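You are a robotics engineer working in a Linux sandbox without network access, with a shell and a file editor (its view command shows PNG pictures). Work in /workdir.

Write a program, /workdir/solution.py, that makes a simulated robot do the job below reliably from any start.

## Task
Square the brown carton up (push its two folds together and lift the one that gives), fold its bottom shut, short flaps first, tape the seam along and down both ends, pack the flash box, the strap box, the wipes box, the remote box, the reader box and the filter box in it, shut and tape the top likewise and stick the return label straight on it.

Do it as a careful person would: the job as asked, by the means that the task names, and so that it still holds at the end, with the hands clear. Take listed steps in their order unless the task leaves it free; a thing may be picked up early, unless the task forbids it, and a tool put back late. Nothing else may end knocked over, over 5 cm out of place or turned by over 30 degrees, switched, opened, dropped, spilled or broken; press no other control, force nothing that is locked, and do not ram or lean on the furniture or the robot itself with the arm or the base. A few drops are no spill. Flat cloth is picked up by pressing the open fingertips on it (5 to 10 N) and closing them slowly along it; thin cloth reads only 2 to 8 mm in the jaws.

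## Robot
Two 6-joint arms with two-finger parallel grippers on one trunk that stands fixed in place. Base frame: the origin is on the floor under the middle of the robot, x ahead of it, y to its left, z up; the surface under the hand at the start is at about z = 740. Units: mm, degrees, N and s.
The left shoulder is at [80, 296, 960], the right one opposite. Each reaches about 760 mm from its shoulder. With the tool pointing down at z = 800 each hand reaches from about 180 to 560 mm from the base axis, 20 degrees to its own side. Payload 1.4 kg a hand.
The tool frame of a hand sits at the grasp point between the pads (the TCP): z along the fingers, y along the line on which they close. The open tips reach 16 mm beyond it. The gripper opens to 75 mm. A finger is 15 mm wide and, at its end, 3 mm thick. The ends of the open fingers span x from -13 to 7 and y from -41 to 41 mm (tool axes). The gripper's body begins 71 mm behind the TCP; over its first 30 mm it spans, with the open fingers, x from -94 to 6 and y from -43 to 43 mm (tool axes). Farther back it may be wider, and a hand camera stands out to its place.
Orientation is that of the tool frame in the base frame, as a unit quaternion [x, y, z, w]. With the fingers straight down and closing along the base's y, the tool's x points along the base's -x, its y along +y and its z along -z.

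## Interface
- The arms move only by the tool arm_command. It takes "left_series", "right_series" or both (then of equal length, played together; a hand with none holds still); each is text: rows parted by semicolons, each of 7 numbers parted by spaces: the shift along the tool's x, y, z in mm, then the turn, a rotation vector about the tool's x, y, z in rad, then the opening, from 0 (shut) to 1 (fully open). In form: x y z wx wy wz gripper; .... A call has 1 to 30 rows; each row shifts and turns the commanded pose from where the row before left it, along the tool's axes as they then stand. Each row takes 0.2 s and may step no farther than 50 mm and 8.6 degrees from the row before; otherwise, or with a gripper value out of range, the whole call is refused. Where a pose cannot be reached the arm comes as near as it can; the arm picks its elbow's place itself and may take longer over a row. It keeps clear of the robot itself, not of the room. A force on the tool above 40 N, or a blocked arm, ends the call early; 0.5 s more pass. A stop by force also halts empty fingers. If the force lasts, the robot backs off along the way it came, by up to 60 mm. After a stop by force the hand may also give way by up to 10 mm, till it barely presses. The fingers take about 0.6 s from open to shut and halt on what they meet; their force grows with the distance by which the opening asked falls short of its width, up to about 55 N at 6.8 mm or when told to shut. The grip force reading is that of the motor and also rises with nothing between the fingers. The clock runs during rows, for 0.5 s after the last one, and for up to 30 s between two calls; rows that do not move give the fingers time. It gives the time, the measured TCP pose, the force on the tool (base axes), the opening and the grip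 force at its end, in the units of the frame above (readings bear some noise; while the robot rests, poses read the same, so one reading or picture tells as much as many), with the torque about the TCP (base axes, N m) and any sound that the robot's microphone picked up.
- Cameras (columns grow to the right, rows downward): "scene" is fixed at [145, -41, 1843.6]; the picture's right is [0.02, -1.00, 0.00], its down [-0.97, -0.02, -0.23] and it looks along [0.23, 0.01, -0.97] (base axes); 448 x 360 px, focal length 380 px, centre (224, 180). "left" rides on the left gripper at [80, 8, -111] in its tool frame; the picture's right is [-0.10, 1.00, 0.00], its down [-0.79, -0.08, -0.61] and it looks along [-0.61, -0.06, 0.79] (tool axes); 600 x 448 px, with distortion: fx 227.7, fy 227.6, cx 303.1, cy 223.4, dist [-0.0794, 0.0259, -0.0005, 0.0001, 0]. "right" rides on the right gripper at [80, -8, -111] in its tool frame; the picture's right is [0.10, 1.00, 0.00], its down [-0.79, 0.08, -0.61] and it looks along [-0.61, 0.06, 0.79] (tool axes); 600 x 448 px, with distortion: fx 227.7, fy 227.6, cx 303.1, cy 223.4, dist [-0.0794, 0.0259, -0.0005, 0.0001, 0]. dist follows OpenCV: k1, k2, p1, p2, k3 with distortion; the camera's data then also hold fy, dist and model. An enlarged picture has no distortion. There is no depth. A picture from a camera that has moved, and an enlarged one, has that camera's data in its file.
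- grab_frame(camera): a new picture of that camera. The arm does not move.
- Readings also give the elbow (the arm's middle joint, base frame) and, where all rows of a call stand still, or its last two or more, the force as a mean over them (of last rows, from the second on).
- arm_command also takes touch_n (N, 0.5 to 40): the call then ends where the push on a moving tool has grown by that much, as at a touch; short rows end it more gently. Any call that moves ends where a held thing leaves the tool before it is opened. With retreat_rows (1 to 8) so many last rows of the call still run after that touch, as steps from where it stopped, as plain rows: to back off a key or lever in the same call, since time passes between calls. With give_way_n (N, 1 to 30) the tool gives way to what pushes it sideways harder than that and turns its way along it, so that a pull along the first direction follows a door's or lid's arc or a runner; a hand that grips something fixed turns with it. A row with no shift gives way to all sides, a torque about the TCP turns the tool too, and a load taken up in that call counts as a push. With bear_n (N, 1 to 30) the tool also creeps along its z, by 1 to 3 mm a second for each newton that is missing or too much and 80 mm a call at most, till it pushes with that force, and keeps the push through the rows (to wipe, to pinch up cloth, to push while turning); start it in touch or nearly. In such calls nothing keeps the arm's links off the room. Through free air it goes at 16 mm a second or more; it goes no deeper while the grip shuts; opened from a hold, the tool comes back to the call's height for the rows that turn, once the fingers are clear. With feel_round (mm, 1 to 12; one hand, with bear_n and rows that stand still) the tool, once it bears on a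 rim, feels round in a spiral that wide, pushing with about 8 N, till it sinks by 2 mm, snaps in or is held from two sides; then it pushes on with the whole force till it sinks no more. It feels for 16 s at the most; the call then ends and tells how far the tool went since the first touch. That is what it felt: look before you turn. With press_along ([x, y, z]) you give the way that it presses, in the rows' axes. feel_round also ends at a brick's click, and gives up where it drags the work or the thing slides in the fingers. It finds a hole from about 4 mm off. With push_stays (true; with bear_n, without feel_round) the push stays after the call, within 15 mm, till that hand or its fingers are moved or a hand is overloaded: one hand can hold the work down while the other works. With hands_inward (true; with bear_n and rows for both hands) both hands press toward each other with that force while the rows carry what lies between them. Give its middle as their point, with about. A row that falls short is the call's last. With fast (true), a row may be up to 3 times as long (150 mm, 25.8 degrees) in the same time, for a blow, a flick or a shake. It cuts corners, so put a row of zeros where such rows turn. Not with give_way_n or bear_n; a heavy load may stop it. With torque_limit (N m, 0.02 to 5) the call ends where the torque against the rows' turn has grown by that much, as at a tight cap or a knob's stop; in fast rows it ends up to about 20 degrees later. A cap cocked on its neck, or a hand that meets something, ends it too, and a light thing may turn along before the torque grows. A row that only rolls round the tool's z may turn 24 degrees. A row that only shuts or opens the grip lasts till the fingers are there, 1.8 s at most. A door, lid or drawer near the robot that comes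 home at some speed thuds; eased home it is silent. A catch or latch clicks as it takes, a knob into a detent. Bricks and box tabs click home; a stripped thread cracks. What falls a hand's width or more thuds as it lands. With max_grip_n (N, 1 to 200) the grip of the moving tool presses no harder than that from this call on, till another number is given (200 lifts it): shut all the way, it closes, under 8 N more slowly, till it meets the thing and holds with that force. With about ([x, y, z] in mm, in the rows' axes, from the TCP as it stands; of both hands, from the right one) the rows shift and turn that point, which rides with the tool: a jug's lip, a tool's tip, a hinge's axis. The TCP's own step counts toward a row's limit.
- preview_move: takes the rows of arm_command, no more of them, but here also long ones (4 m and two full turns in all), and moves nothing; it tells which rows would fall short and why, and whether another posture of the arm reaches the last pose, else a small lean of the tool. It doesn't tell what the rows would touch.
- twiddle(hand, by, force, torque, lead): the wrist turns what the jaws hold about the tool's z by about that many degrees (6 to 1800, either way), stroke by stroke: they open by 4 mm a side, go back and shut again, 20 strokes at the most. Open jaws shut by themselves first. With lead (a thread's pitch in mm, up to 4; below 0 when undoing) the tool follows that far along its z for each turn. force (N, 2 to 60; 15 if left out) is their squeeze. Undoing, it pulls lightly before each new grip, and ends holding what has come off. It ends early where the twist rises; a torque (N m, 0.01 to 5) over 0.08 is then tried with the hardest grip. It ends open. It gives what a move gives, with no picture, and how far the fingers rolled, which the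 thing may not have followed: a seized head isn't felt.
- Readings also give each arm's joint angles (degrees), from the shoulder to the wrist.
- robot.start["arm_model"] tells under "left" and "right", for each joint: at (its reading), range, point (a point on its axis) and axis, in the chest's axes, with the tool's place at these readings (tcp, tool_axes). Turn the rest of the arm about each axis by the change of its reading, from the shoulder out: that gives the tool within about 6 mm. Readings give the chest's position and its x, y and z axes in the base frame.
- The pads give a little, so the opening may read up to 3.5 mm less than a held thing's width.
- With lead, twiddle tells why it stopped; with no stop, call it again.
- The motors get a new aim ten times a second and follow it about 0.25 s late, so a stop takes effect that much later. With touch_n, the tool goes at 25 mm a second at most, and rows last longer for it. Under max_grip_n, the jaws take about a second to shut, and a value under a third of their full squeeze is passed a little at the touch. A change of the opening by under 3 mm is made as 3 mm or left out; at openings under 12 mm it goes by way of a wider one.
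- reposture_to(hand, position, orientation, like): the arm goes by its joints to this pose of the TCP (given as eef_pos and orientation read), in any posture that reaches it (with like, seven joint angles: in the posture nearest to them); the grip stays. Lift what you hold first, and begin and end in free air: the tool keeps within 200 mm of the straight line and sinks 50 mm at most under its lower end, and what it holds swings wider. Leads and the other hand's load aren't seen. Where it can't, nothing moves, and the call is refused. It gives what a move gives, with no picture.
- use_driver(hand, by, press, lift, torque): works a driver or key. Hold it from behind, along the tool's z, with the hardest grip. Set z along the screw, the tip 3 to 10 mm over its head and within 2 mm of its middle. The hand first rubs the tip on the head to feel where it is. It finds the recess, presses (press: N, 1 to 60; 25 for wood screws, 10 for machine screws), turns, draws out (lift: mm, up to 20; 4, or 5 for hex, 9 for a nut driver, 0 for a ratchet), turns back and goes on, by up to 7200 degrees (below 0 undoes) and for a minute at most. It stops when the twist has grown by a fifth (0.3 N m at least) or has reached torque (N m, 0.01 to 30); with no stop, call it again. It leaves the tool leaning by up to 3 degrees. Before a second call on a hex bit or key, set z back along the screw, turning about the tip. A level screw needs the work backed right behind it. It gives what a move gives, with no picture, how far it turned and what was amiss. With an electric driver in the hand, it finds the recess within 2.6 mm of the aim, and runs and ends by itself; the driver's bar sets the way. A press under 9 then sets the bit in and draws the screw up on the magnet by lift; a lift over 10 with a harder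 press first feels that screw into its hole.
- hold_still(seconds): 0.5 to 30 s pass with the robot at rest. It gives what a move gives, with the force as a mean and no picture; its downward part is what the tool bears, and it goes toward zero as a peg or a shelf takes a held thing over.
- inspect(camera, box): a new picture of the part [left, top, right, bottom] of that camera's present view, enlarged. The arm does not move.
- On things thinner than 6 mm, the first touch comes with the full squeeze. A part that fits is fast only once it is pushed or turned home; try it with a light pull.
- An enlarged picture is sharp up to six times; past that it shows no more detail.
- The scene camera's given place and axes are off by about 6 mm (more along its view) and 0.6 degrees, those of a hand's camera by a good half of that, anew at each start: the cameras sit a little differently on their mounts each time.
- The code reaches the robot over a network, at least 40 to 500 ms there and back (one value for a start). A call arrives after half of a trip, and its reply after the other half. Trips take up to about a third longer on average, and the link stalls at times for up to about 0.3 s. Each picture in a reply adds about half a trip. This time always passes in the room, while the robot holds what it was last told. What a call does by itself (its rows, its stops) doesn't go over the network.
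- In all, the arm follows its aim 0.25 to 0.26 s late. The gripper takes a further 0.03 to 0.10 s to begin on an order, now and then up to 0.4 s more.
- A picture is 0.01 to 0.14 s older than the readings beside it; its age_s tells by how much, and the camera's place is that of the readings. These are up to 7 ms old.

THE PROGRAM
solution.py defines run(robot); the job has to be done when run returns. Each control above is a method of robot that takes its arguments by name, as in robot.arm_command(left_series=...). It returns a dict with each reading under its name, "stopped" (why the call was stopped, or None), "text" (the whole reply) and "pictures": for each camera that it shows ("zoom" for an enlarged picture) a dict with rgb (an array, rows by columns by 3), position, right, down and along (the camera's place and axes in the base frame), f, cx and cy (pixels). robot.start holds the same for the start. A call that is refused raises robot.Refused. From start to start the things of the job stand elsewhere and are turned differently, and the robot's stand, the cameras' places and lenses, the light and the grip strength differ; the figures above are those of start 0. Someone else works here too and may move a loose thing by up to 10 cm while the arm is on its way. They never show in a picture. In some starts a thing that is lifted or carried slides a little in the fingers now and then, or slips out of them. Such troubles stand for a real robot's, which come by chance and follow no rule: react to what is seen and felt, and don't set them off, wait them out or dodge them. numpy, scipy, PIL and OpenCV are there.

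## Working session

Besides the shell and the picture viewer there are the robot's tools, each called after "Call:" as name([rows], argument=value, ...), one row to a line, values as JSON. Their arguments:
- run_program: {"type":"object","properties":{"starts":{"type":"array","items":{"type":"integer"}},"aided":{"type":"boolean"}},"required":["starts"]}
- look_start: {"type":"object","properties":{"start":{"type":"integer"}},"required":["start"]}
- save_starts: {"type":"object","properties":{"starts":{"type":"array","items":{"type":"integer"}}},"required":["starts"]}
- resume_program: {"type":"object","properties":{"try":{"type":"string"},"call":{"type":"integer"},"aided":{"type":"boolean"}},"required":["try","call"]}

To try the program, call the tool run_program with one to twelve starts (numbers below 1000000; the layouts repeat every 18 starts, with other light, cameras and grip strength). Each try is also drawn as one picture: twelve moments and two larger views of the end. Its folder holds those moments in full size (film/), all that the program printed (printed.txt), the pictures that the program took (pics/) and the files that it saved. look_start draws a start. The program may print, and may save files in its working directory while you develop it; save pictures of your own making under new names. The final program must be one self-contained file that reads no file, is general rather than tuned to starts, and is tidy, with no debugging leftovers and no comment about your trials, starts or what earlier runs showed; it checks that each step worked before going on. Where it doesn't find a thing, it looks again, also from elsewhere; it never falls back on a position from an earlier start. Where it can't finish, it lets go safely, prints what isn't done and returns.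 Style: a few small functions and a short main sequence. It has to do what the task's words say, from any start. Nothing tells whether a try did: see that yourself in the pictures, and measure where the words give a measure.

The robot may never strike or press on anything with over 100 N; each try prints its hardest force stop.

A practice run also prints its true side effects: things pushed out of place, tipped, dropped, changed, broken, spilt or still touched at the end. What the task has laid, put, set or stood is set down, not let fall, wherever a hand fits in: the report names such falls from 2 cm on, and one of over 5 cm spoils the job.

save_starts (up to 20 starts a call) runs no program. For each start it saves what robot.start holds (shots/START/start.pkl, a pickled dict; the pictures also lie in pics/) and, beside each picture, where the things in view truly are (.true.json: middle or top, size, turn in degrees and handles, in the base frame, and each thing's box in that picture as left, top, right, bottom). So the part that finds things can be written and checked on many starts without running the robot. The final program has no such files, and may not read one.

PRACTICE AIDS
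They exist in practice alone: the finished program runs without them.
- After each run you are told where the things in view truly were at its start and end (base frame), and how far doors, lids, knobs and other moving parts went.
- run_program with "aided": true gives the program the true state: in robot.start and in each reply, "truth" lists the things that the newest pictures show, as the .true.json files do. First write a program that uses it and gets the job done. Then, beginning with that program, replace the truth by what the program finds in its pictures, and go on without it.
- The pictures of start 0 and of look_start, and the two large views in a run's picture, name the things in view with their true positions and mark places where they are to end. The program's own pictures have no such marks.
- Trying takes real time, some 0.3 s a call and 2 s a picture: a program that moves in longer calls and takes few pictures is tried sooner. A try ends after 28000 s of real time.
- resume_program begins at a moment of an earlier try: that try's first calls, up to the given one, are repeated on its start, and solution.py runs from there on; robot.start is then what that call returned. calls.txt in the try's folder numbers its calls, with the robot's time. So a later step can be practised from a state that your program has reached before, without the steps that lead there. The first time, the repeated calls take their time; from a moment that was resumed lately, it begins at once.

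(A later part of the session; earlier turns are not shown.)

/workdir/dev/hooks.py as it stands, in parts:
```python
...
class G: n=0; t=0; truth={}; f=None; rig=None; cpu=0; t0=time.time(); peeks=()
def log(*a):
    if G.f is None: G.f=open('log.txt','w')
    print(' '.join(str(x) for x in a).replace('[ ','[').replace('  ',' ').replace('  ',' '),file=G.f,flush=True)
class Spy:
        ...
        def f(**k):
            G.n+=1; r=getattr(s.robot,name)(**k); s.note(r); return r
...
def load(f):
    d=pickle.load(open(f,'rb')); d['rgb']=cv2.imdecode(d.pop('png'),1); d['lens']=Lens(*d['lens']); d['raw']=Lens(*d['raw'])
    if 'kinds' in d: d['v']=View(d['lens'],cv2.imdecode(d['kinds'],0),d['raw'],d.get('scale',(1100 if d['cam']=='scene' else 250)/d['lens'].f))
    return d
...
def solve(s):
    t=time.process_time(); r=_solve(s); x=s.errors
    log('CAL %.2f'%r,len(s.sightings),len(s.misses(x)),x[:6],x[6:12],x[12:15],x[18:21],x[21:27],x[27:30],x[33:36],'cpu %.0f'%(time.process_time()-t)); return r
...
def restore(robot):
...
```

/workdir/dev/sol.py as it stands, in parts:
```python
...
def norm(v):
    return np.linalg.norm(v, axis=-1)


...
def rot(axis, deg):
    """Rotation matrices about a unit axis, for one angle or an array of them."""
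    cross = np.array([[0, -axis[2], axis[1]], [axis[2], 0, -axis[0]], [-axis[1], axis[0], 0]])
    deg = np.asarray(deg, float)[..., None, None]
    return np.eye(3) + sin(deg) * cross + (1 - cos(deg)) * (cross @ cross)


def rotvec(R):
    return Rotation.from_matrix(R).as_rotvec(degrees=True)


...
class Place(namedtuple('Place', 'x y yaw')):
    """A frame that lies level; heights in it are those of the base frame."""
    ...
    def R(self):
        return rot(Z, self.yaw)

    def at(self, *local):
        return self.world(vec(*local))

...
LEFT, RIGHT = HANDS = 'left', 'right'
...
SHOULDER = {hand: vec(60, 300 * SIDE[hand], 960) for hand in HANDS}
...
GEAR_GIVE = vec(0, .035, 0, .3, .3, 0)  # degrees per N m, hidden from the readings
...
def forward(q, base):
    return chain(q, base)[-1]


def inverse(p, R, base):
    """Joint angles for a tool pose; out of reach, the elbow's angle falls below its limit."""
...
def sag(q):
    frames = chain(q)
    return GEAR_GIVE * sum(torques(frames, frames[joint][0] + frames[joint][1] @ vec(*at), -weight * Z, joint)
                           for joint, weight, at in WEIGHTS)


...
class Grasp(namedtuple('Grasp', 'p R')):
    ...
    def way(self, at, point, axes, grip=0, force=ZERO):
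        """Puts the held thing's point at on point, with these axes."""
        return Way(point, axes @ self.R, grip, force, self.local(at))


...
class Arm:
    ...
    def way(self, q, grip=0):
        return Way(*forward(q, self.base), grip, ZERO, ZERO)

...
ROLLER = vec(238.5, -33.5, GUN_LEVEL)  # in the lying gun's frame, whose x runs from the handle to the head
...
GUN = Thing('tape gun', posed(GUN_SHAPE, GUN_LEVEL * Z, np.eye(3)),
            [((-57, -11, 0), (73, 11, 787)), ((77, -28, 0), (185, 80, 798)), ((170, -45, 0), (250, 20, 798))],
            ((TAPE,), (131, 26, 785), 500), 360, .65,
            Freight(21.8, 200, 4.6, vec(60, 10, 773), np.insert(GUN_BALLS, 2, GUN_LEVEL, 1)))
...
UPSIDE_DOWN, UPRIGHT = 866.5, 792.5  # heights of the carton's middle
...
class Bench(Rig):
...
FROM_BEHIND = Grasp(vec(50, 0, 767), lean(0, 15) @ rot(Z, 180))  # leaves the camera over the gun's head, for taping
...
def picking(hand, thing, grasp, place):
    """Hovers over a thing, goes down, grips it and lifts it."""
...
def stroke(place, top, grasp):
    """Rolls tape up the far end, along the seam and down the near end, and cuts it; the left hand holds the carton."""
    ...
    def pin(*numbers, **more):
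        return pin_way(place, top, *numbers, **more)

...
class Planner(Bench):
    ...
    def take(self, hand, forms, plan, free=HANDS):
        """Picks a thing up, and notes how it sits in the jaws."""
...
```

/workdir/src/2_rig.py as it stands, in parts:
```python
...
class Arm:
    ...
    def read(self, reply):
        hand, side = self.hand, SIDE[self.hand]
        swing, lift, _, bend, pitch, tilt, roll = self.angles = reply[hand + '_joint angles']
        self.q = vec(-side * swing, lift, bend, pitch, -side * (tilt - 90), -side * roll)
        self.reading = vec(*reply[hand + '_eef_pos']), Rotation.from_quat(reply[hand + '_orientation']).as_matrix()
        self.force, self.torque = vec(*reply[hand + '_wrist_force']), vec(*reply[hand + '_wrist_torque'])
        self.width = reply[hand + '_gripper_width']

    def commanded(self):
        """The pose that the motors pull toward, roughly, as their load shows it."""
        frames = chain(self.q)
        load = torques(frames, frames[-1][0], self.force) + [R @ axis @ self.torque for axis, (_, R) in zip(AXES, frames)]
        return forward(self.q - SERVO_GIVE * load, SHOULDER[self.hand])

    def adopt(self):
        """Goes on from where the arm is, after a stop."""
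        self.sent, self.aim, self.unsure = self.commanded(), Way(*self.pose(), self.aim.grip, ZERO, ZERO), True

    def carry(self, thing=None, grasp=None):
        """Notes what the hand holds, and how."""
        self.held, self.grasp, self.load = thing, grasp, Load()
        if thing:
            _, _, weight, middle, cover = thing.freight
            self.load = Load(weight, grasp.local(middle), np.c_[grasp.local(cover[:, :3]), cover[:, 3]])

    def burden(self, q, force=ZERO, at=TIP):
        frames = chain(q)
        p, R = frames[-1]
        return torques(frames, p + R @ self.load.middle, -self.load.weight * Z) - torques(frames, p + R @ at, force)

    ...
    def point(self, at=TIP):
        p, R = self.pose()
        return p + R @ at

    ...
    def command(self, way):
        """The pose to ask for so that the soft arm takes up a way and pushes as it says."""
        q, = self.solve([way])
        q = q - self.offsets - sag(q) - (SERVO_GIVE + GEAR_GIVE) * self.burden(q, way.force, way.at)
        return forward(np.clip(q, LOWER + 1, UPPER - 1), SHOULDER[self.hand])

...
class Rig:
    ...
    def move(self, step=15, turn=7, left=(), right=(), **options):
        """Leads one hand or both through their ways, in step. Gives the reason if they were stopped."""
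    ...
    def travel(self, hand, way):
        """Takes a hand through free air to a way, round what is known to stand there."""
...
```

```bash
cd /workdir; cat > dev/exp.py <<'E'
from hooks import *
def run(robot):
    job,name=restore(robot); G.job=job; a=job.right
    def note(tag):
        r=G.last; g=a.sent[0]-a.reading[0]; dq=inverse(*a.sent,SHOULDER[RIGHT])-a.q
        log('>>',tag,'BLOCK' if r.get('stopped') else '','gap %.1f ang %.1f'%(norm(g),norm(rotvec(a.sent[1].T@a.reading[1]))),dq,'F %.1f'%norm(a.force),a.q.round())
        return r.get('stopped')
    job.take(RIGHT,[GUN],lambda place:picking(RIGHT,GUN,FROM_BEHIND,place),[RIGHT])
    def go(way):
        for k in range(3):
            try: job.travel(RIGHT,way); return
            except Failed: note('FAILED')
    def gun(x,y,yaw,up,steep):
        place=Place(x,y,yaw); return a.grasp.way(ROLLER,place.at(150,0,919+up),place.R@rot(Y,steep)@rot(X,90),0)
    for name,f in(('y',lambda u:gun(471,-70+30*u,-23,85,62)),('down',lambda u:gun(471,-10,-23,115-15*u,62)),('steep',lambda u:gun(471,-10,-23,75,86-8*u)),('x',lambda u:gun(450+15*u,-10,-23,40,80)),('up',lambda u:gun(471,60,-23,60+15*u,80))):
        go(f(0))
        for u in range(1,7):
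            job.go(RIGHT,f(u),step=6,turn=2)
            if note(f'{name}{u}'): break
E
```

```text
(no output)
```

Call:
resume_program(try="111_start9", call=243, aided=true)

```text
start 9: the program ran to its end; ended at 525 s after 39 calls; force stops 0; side effects: rt gun is still touched; picture: runs/119_start9/film.png
truly, at the start (base frame, mm): brown carton middle [542.0, 69.0, 742.0], turned -105.0 degrees; flash box middle [675.0, 360.0, 764.0], turned -88.0 degrees; brown carton inside top [499.0, 81.0, 818.0], turned -105.0 degrees; strap box middle [678.0, 270.0, 760.0], turned -88.0 degrees; wipes box middle [470.0, 352.0, 758.0], turned -88.0 degrees; remote box middle [465.0, 262.0, 757.0], turned -88.0 degrees; reader box middle [568.0, 266.0, 755.0], turned -88.0 degrees; filter box middle [570.0, 356.0, 754.0], turned -88.0 degrees; return label middle [607.0, -470.0, 815.0], turned -84.0 degrees; brown carton back bottom flap middle [418.0, -53.0, 751.0], turned to 0.0 degrees (shut 90.0, open 0.0); brown carton right bottom flap middle [412.0, -87.0, 744.0], turned to -0.0 degrees (shut 90.0, open 0.0); brown carton back wall middle [503.0, -76.0, 751.0], turned to 178.0 degrees (shut 90.0, open 0.0); brown carton front bottom flap middle [457.0, 92.0, 742.0], turned to 0.0 degrees (shut 90.0, open 0.0); brown carton left bottom flap middle [469.0, 125.0, 748.0], turned to 0.0 degrees (shut 90.0, open 0.0); brown carton back top flap middle [589.0, -99.0, 751.0], turned to 0.0 degrees (shut 90.0, open 0.0); brown carton left wall middle [551.0, 103.0, 748.0], turned to 2.0 degrees (shut 90.0, open 0.0)
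truly, at the end (base frame, mm): brown carton middle [312.0, -12.0, 860.0], turned -106.0 degrees; flash box middle [675.0, 360.0, 764.0], turned -88.0 degrees; brown carton inside top [384.0, -33.0, 909.0], turned -106.0 degrees; strap box middle [678.0, 270.0, 760.0], turned -88.0 degrees; wipes box middle [470.0, 352.0, 758.0], turned -88.0 degrees; remote box middle [465.0, 262.0, 757.0], turned -88.0 degrees; reader box middle [568.0, 266.0, 755.0], turned -88.0 degrees; filter box middle [570.0, 356.0, 754.0], turned -88.0 degrees; return label middle [607.0, -470.0, 815.0], turned -84.0 degrees; red tape gun middle [595.0, -28.0, 939.0], turned -141.0 degrees; brown carton back bottom flap middle [454.0, -59.0, 957.0], turned to 0.0 degrees (shut 90.0, open 0.0); brown carton back wall middle [459.0, -59.0, 868.0], turned to 91.8 degrees (shut 90.0, open 0.0); brown carton left bottom flap middle [402.0, 36.0, 914.0], turned to 85.9 degrees (shut 90.0, open 0.0); brown carton left wall middle [416.0, 72.0, 866.0], turned to 88.2 degrees (shut 90.0, open 0.0); brown carton back top flap middle [463.0, -59.0, 779.0], turned to 0.2 degrees (shut 90.0, open 0.0); brown carton right bottom flap middle [364.0, -107.0, 913.0], turned to 85.2 degrees (shut 90.0, open 0.0)
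truly, parts that move: brown carton back bottom flap turns from 90 (shut) to 0 (open) degrees: 0 at the start, 0 to 0 on the way, 0 at the end; brown carton right bottom flap turns from 90 (shut) to 0 (open) degrees: -0 at the start, -0 to 85.7 on the way, 85.2 at the end; brown carton back wall turns from 90 (shut) to 0 (open) degrees: 178 at the start, 91.5 to 178 on the way, 91.8 at the end; brown carton front bottom flap turns from 90 (shut) to 0 (open) degrees: 0 at the start, 0 to 0.1 on the way, 0.1 at the end; brown carton left bottom flap turns from 90 (shut) to 0 (open) degrees: 0 at the start, 0 to 86.2 on the way, 85.9 at the end; brown carton back top flap turns from 90 (shut) to 0 (open) degrees: 0 at the start, 0 to 0.2 on the way, 0.2 at the end; brown carton left wall turns from 90 (shut) to 0 (open) degrees: 2 at the start, 2 to 88.5 on the way, 88.2 at the end; brown carton right wall turns from 90 (shut) to 0 (open) degrees: 88.5 at the start, 88.5 to 88.5 on the way, 88.5 at the end
```

```bash
cd /workdir; V="^#|^@" W=200 tools/ll 9 "." 60
```

```text
RESTORED /workdir/runs/111_start9/s_shut_bottom.pk miss 0.2
>> y1 gap 44.4 ang 9.3 [-0.1 -1.1 -1.8 -5.5 -0.7 -1.1] F 4.2 [14 15 72 16 -46 -44]
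>> y2 gap 45.7 ang 9.3 [0.1 -0.8 -2.4 -5.1 -0.3 -1.5] F 2.5 [18 17 70 14 -43 -42]
>> y3 gap 48.1 ang 9.6 [0 -1.1 -1.7 -6 -0.2 -1.1] F 5.3 [22 20 66 15 -39 -41]
>> y4 BLOCK gap 55.4 ang 10.5 [0.4 -2 -1.6 -6 -1 -1.3] F 5.1 [26 24 62 21 -35 -38]
>> FAILED BLOCK gap 49.7 ang 11.3 [-0 -1.3 -1.5 -7.1 0.4 -1.8] F 5.4 [19 23 59 29 -41 -41]
>> down1 BLOCK gap 31.3 ang 6.2 [0.1 -1.3 -1 -3.3 -0.5 -0.9] F 3.1 [18 21 64 25 -42 -40]
LIMIT travel right -25 [9.7 59.8 -4.6 55.5 -55.7 -26.9]
>> FAILED BLOCK gap 55.6 ang 10.4 [0.1 -2.7 -1.8 -5.8 -1.8 0.2] F 7.6 [11 58 23 51 -52 -29]
LIMIT travel right -25 [9.7 59.8 -4.6 55.5 -55.7 -26.9]
>> FAILED gap 49.5 ang 9.8 [-0.2 -0.8 -4.9 -4.3 -1.7 0.4] F 3.7 [10 58 26 55 -55 -28]
LIMIT travel right -25 [9.7 59.8 -4.6 55.5 -55.7 -26.9]
>> steep1 gap 43.9 ang 9.0 [0.1 -1.9 -1.5 -4.5 -0.8 -1.2] F 3.8 [12 41 29 37 -52 -31]
>> steep2 gap 44.4 ang 9.4 [0.2 -2 -1.1 -5.2 -0 -1.6] F 4.1 [15 26 56 22 -48 -36]
>> steep3 BLOCK gap 36.3 ang 7.7 [-0.1 -1.3 -1.1 -4.3 0 -1.3] F 3.2 [18 19 73 18 -42 -40]
>> x1 gap 38.3 ang 7.8 [-0.2 -1 -2.3 -3.4 -1 -1.3] F 6.8 [12 33 50 23 -53 -30]
>> x2 gap 38.6 ang 8.0 [-0.2 -1.1 -2.1 -3.8 -1.1 -1.1] F 6.3 [12 39 40 28 -53 -30]
LIMIT right -6 [11.1 53.6 14.4 41 -53.1 -31]
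>> x3 BLOCK gap 32.8 ang 5.3 [0.5 -1.6 -0.9 -2.1 -2.3 0.1] F 3.9 [11 54 27 40 -52 -30]
LIMIT travel right -10 [19.5 53.9 10.2 41.6 -45.3 -26.5]
>> FAILED gap 30.7 ang 5.3 [0.7 0.5 -4 -1.6 -1.6 0.4] F 4.4 [19 51 25 38 -45 -27]
LIMIT travel right -10 [19.5 53.9 10.2 41.6 -45.3 -26.5]
>> FAILED gap 36.2 ang 6.2 [0.6 0.4 -4.5 -2 -1.9 0.4] F 4.7 [19 51 26 38 -44 -27]
LIMIT travel right -10 [19.5 53.9 10.2 41.6 -45.3 -26.5]
>> FAILED BLOCK gap 45.0 ang 8.6 [-0.2 -2 -1.3 -5 -0.4 -0.6] F 4.9 [19 52 26 42 -43 -27]
LIMIT right -17 [19.5 56.2 2.8 46.7 -45.3 -26.5]
>> up1 BLOCK gap 35.5 ang 7.5 [-0.5 -1.4 -1.1 -4.6 0.6 -0.4] F 4.6 [20 59 28 48 -44 -27]
```

```bash
cd /workdir; python3 - <<'E'
s=open('dev/exp.py').read()
s=s[:s.index("    for name,f in")]+'''    f=lambda u:gun(471,-70+30*u,-23,75,58)
    for o in dict(give_way_n=30),dict(touch_n=40),dict(torque_limit=5),dict(fast=True),dict():
        go(f(0)); t=G.t
        for u in 4,5:
            try: job.go(RIGHT,f(u),step=15,**o)
            except robot.Refused as e: log('>> refused',e); break
            log('>>',G.t-t,'e',a.point(f(u).at)-f(u).p)
            if note(f'{o}{u}'): break
    go(f(0)); job.move(left=[job.left.aim.but(5*Z)],right=[f(4)],give_way_n=30); note('both')
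'''
open('dev/exp.py','w').write(s)
E
```

```text
(no output)
```

Call:
resume_program(try="111_start9", call=243, aided=true)

```text
start 9: the program ran to its end; ended at 514 s after 35 calls; force stops 0; side effects: rt gun is still touched; picture: runs/120_start9/film.png
truly, at the start (base frame, mm): brown carton middle [542.0, 69.0, 742.0], turned -105.0 degrees; flash box middle [675.0, 360.0, 764.0], turned -88.0 degrees; brown carton inside top [499.0, 81.0, 818.0], turned -105.0 degrees; strap box middle [678.0, 270.0, 760.0], turned -88.0 degrees; wipes box middle [470.0, 352.0, 758.0], turned -88.0 degrees; remote box middle [465.0, 262.0, 757.0], turned -88.0 degrees; reader box middle [568.0, 266.0, 755.0], turned -88.0 degrees; filter box middle [570.0, 356.0, 754.0], turned -88.0 degrees; return label middle [607.0, -470.0, 815.0], turned -84.0 degrees; brown carton back bottom flap middle [418.0, -53.0, 751.0], turned to 0.0 degrees (shut 90.0, open 0.0); brown carton right bottom flap middle [412.0, -87.0, 744.0], turned to -0.0 degrees (shut 90.0, open 0.0); brown carton back wall middle [503.0, -76.0, 751.0], turned to 178.0 degrees (shut 90.0, open 0.0); brown carton front bottom flap middle [457.0, 92.0, 742.0], turned to 0.0 degrees (shut 90.0, open 0.0); brown carton left bottom flap middle [469.0, 125.0, 748.0], turned to 0.0 degrees (shut 90.0, open 0.0); brown carton back top flap middle [589.0, -99.0, 751.0], turned to 0.0 degrees (shut 90.0, open 0.0); brown carton left wall middle [551.0, 103.0, 748.0], turned to 2.0 degrees (shut 90.0, open 0.0)
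truly, at the end (base frame, mm): brown carton middle [353.0, -24.0, 862.0], turned -89.0 degrees; flash box middle [675.0, 360.0, 764.0], turned -88.0 degrees; brown carton inside top [428.0, -23.0, 909.0], turned -89.0 degrees; strap box middle [678.0, 270.0, 760.0], turned -88.0 degrees; wipes box middle [470.0, 352.0, 758.0], turned -88.0 degrees; remote box middle [465.0, 262.0, 757.0], turned -88.0 degrees; reader box middle [568.0, 266.0, 755.0], turned -88.0 degrees; filter box middle [570.0, 356.0, 754.0], turned -88.0 degrees; return label middle [607.0, -470.0, 815.0], turned -84.0 degrees; red tape gun middle [571.0, 2.0, 1100.0], turned -32.0 degrees; brown carton back bottom flap middle [504.0, -26.0, 955.0], turned to 0.0 degrees (shut 90.0, open 0.0); brown carton left bottom flap middle [427.0, 49.0, 914.0], turned to 86.2 degrees (shut 90.0, open 0.0); brown carton front bottom flap middle [351.0, -24.0, 951.0], turned to 0.1 degrees (shut 90.0, open 0.0); brown carton back wall middle [507.0, -26.0, 866.0], turned to 91.5 degrees (shut 90.0, open 0.0); brown carton right bottom flap middle [430.0, -99.0, 914.0], turned to 85.7 degrees (shut 90.0, open 0.0); brown carton left wall middle [428.0, 87.0, 864.0], turned to 88.5 degrees (shut 90.0, open 0.0)
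truly, parts that move: brown carton back bottom flap turns from 90 (shut) to 0 (open) degrees: 0 at the start, 0 to 0 on the way, 0 at the end; brown carton right bottom flap turns from 90 (shut) to 0 (open) degrees: -0 at the start, -0 to 85.7 on the way, 85.7 at the end; brown carton back wall turns from 90 (shut) to 0 (open) degrees: 178 at the start, 91.5 to 178 on the way, 91.5 at the end; brown carton front bottom flap turns from 90 (shut) to 0 (open) degrees: 0 at the start, 0 to 0.1 on the way, 0.1 at the end; brown carton left bottom flap turns from 90 (shut) to 0 (open) degrees: 0 at the start, 0 to 86.2 on the way, 86.2 at the end; brown carton back top flap turns from 90 (shut) to 0 (open) degrees: 0 at the start, 0 to 0.2 on the way, 0.2 at the end; brown carton left wall turns from 90 (shut) to 0 (open) degrees: 2 at the start, 2 to 88.5 on the way, 88.5 at the end; brown carton right wall turns from 90 (shut) to 0 (open) degrees: 88.5 at the start, 88.5 to 88.5 on the way, 88.5 at the end
```

```bash
cd /workdir; V="^#|^@" W=200 tools/ll 9 "." 60
```

```text
RESTORED /workdir/runs/111_start9/s_shut_bottom.pk miss 0.2
>> 2.5 e [-2.2 1.2 3]
>> {'give_way_n': 30}4 gap 50.8 ang 9.8 [-0 -1.4 -1.7 -5.8 -0.2 -1.5] F 6.2 [28 19 72 8 -33 -42]
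>> 3.8999999999999773 e [-1.5 1 5]
>> {'give_way_n': 30}5 gap 51.1 ang 9.6 [0.2 -1.5 -1.3 -6 0.4 -1.4] F 5.0 [31 22 67 9 -30 -41]
>> FAILED BLOCK gap 33.2 ang 7.3 [0.3 -1.3 -1.1 -3.7 -1.1 -1.3] F 3.3 [12 11 84 16 -47 -46]
>> FAILED BLOCK gap 28.6 ang 6.4 [-0 -1.1 -0.9 -3.2 -0.4 -1.4] F 2.8 [12 11 85 14 -48 -46]
>> FAILED BLOCK gap 46.0 ang 10.0 [0.1 -1.7 -1.5 -5.6 -1 -1.4] F 4.5 [12 11 84 14 -48 -46]
>> 6.300000000000011 e [-35.4 -15.6 -53.1]
>> {'touch_n': 40}4 BLOCK gap 44.9 ang 8.6 [0.4 -1.5 -1.3 -4.9 -1.1 -1.3] F 3.8 [27 20 74 13 -33 -40]
>> 2.2999999999999545 e [-2 2.1 2]
>> {'torque_limit': 5}4 gap 52.6 ang 9.8 [0.1 -1.5 -1.8 -5.6 0.2 -1.5] F 4.6 [28 19 72 7 -33 -42]
>> 4.0 e [-35.1 -10.4 -44.7]
>> {'torque_limit': 5}5 BLOCK gap 45.5 ang 8.7 [-0.1 -1.5 -1.3 -5.2 0.4 -1.5] F 3.7 [31 24 68 14 -30 -39]
>> 2.3000000000000114 e [-3 2.8 2.7]
>> {'fast': True}4 gap 51.6 ang 9.7 [-0 -1.3 -2 -5.4 -0 -1.8] F 6.1 [28 18 73 7 -33 -42]
>> 3.3999999999999773 e [-1.9 2.5 3.2]
>> {'fast': True}5 gap 52.2 ang 9.7 [0.1 -1.7 -1.3 -5.9 0.4 -1.5] F 6.9 [31 23 67 8 -30 -41]
>> 2.3000000000000114 e [-2.2 2.6 3.3]
>> {}4 gap 51.0 ang 9.9 [-0.1 -1.8 -0.9 -6.4 -0.1 -1.4] F 4.4 [28 19 72 8 -33 -42]
>> 4.0 e [-35.9 -11.7 -44.7]
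>> {}5 BLOCK gap 37.7 ang 7.3 [-0.2 -1.2 -1.1 -4.3 0.6 -1.4] F 3.0 [31 24 68 14 -30 -39]
>> FAILED BLOCK gap 33.9 ang 7.6 [-0.2 -1.2 -1.1 -4.2 0.2 -1.2] F 3.4 [12 11 85 12 -48 -45]
>> both BLOCK gap 34.7 ang 7.3 [-0.1 -1 -1 -4.3 0.5 -1.6] F 2.8 [27 20 74 13 -34 -41]
```

```bash
cd /workdir; tools/ed <<'E'
sub(('''        for arm in self.arms.values():
            if norm(arm.commanded()[0] - arm.sent[0]) > (20 if stopped else 40):
                arm.adopt()
''',''),
('''                stopped = 'held back'
        return stopped
''','''                stopped = 'held back'
        for arm in self.arms.values():
            if stopped and norm(arm.commanded()[0] - arm.sent[0]) > 25:
                arm.adopt()
        return stopped
'''),
('''    def gun(along, up, steep, push=0, down=0):
        axes = place.R @ rot(Y, steep) @ rot(X, 90)
''','''    def gun(along, up, steep, push=0, down=0, aside=0):
        axes = place.R @ rot(X, -aside) @ rot(Y, steep) @ rot(X, 90)
'''),
('''    return (dict(left=[pin(-40, -14, 12)], right=[gun(150, 55, 62)]), dict(right=[gun(150, 0, 70), gun(140, -41, 82)]),
            dict(step=4, left=[pin(-40, -14, 12), *2 * [pin(-40, -14, 12, drag=5)], *5 * [pin(-40, -14, 12)]],
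                 right=[gun(127, -41, 82), gun(121.5, -41, 82, -9), gun(121.5, -8, 82, -9), gun(124, 16, 80),
                        gun(100, 18, 76), gun(100, 11.5, 76, 0, 7), gun(60, 11.5, 68, 0, 7), gun(30, 11.5, 58, 0, 7)]),
''','''    return (dict(left=[pin(-40, -14, 12)], right=[gun(150, 55, 62, aside=-25)]),
            dict(right=[gun(150, 0, 70), gun(140, -41, 82)]),
            dict(step=4, left=[pin(-40, -14, 12), pin(-40, -14, 12, drag=5)],
                 right=[gun(127, -41, 82), gun(121.5, -41, 82, -9)]),
            dict(step=4, left=[pin(-40, -14, 12, drag=5), *5 * [pin(-40, -14, 12)]],
                 right=[gun(121.5, -8, 82, -9), gun(124, 16, 80), gun(100, 18, 76), gun(100, 11.5, 76, 0, 7),
                        gun(60, 11.5, 68, 0, 7), gun(30, 11.5, 58, 0, 7)]),
'''))
E
cd dev; cat > /tmp/a.py <<'E'
from hooks import *
def gap(a,w):
    q,=a.solve([w]); q=q-a.offsets-sag(q)-GEAR_GIVE*a.burden(q,w.force,w.at)
    return norm(rotvec(a.command(w)[1].T@forward(q,SHOULDER[a.hand])[1]))
for f,P,H in(('108_start0',Place(434,-28,-23.6),UPSIDE_DOWN),('110_start1',Place(427,90,-19),UPSIDE_DOWN),('111_start9',Place(471,-10,-23),UPSIDE_DOWN),('111_start9',Place(450,60,-20),UPRIGHT)):
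    j=pickle.load(open(f'/workdir/runs/{f}/s_shut_bottom.pk','rb'))['job']; a=j.right; a.carry(GUN,FROM_BEHIND)
    ph=stroke(P,H+52.5,FROM_BEHIND)
    print(P[:2],' | '.join(' '.join('%.1f'%gap(a,w) for w in p.get('right',())) for p in ph))
    w=ph[0]['right'][0]
    for s in -35,-25,25,35:
        v=FROM_BEHIND.way(ROLLER,w.p,P.R@rot(X,-s)@rot(Y,62)@rot(X,90)); print('   ',s,'%.1f'%gap(a,v),a.solve([v])[0].round(),v.R[:,2],v.tcp)
E
PYTHONPATH=.:$PYTHONPATH python3 /tmp/a.py
```

```text
(434, -28) 8.7 | 8.7 8.0 | 8.0 22.3 | 22.1 8.1 8.4 4.6 6.4 7.8 |  | 6.7 4.8 7.5 6.9 6.7 14.7 14.8 | 16.6 | 7.6 | 7.5 7.4
    -35 3.0 [  1.   9. 136. -92. -52.   6.] [0.5 0.8 0.4] [ 476.3 -158.7 1124.4]
    -25 8.7 [  5.   1. 127. -58. -53. -10.] [0.5 0.8 0.2] [ 487.4 -133.4 1139.9]
    25 11.8 [ 29.  53.   2.  76. -22. -51.] [ 0.4  0.7 -0.6] [ 549.     7.7 1138.3]
    35 39.3 [ 33.  73. -33. 100. -15. -53.] [ 0.4  0.6 -0.7] [ 560.    32.8 1122.1]
(427, 90) 9.5 | 9.3 8.6 | 8.7 20.1 | 19.9 8.8 9.0 4.9 6.3 7.1 |  | 6.2 4.8 7.9 7.5 7.3 15.1 15.1 | 17.0 | 8.0 | 7.9 7.8
    -35 9.0 [ 20.  15. 126. -79. -39.  -6.] [0.4 0.8 0.4] [ 479.6  -36.9 1124.4]
    -25 9.5 [ 24.  11. 116. -51. -39. -16.] [0.4 0.9 0.2] [ 488.6  -10.7 1139.9]
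    25 57.4 [ 41.  81. -44.  93. -17. -46.] [ 0.4  0.7 -0.6] [ 538.8  134.9 1138.3]
    35 72.1 [ 43. 105. -89. 123. -12. -48.] [ 0.3  0.6 -0.7] [ 547.7  160.7 1122.1]
(471, -10) 9.0 | 8.9 8.2 | 8.2 22.1 | 21.9 8.3 8.6 4.7 6.5 8.0 |  | 7.3 5.6 8.1 7.6 7.4 15.2 15.2 | 17.9 | 8.1 | 8.0 7.9
    -35 2.5 [  4.  15. 127. -87. -50.   3.] [0.5 0.8 0.4] [ 514.7 -140.3 1124.4]
    -25 9.0 [  8.   8. 119. -55. -50. -11.] [0.5 0.8 0.2] [ 525.5 -114.8 1139.9]
    25 37.3 [ 30.  68. -23.  87. -22. -51.] [ 0.4  0.7 -0.6] [ 585.6   26.9 1138.3]
    35 60.1 [ 33.  89. -62. 113. -16. -53.] [ 0.4  0.6 -0.7] [ 596.3   52.1 1122.1]
(450, 60) 9.3 | 9.2 8.5 | 8.5 21.4 | 21.2 8.7 8.9 4.8 6.4 7.5 |  | 6.7 5.2 7.9 7.5 7.3 15.3 15.3 | 17.5 | 7.9 | 7.9 7.9
    -35 13.5 [ 15.  27. 131. -98. -43.  -3.] [0.4 0.8 0.4] [ 500.4  -67.8 1050.4]
    -25 9.3 [ 19.  18. 125. -69. -43. -15.] [0.4 0.9 0.2] [ 509.9  -41.8 1065.9]
    25 16.1 [ 37.  66.  -2.  67. -19. -48.] [ 0.4  0.7 -0.6] [ 562.5  102.9 1064.3]
    35 58.6 [ 40.  88. -44.  95. -13. -50.] [ 0.3  0.6 -0.7] [ 571.9  128.6 1048.1]
```

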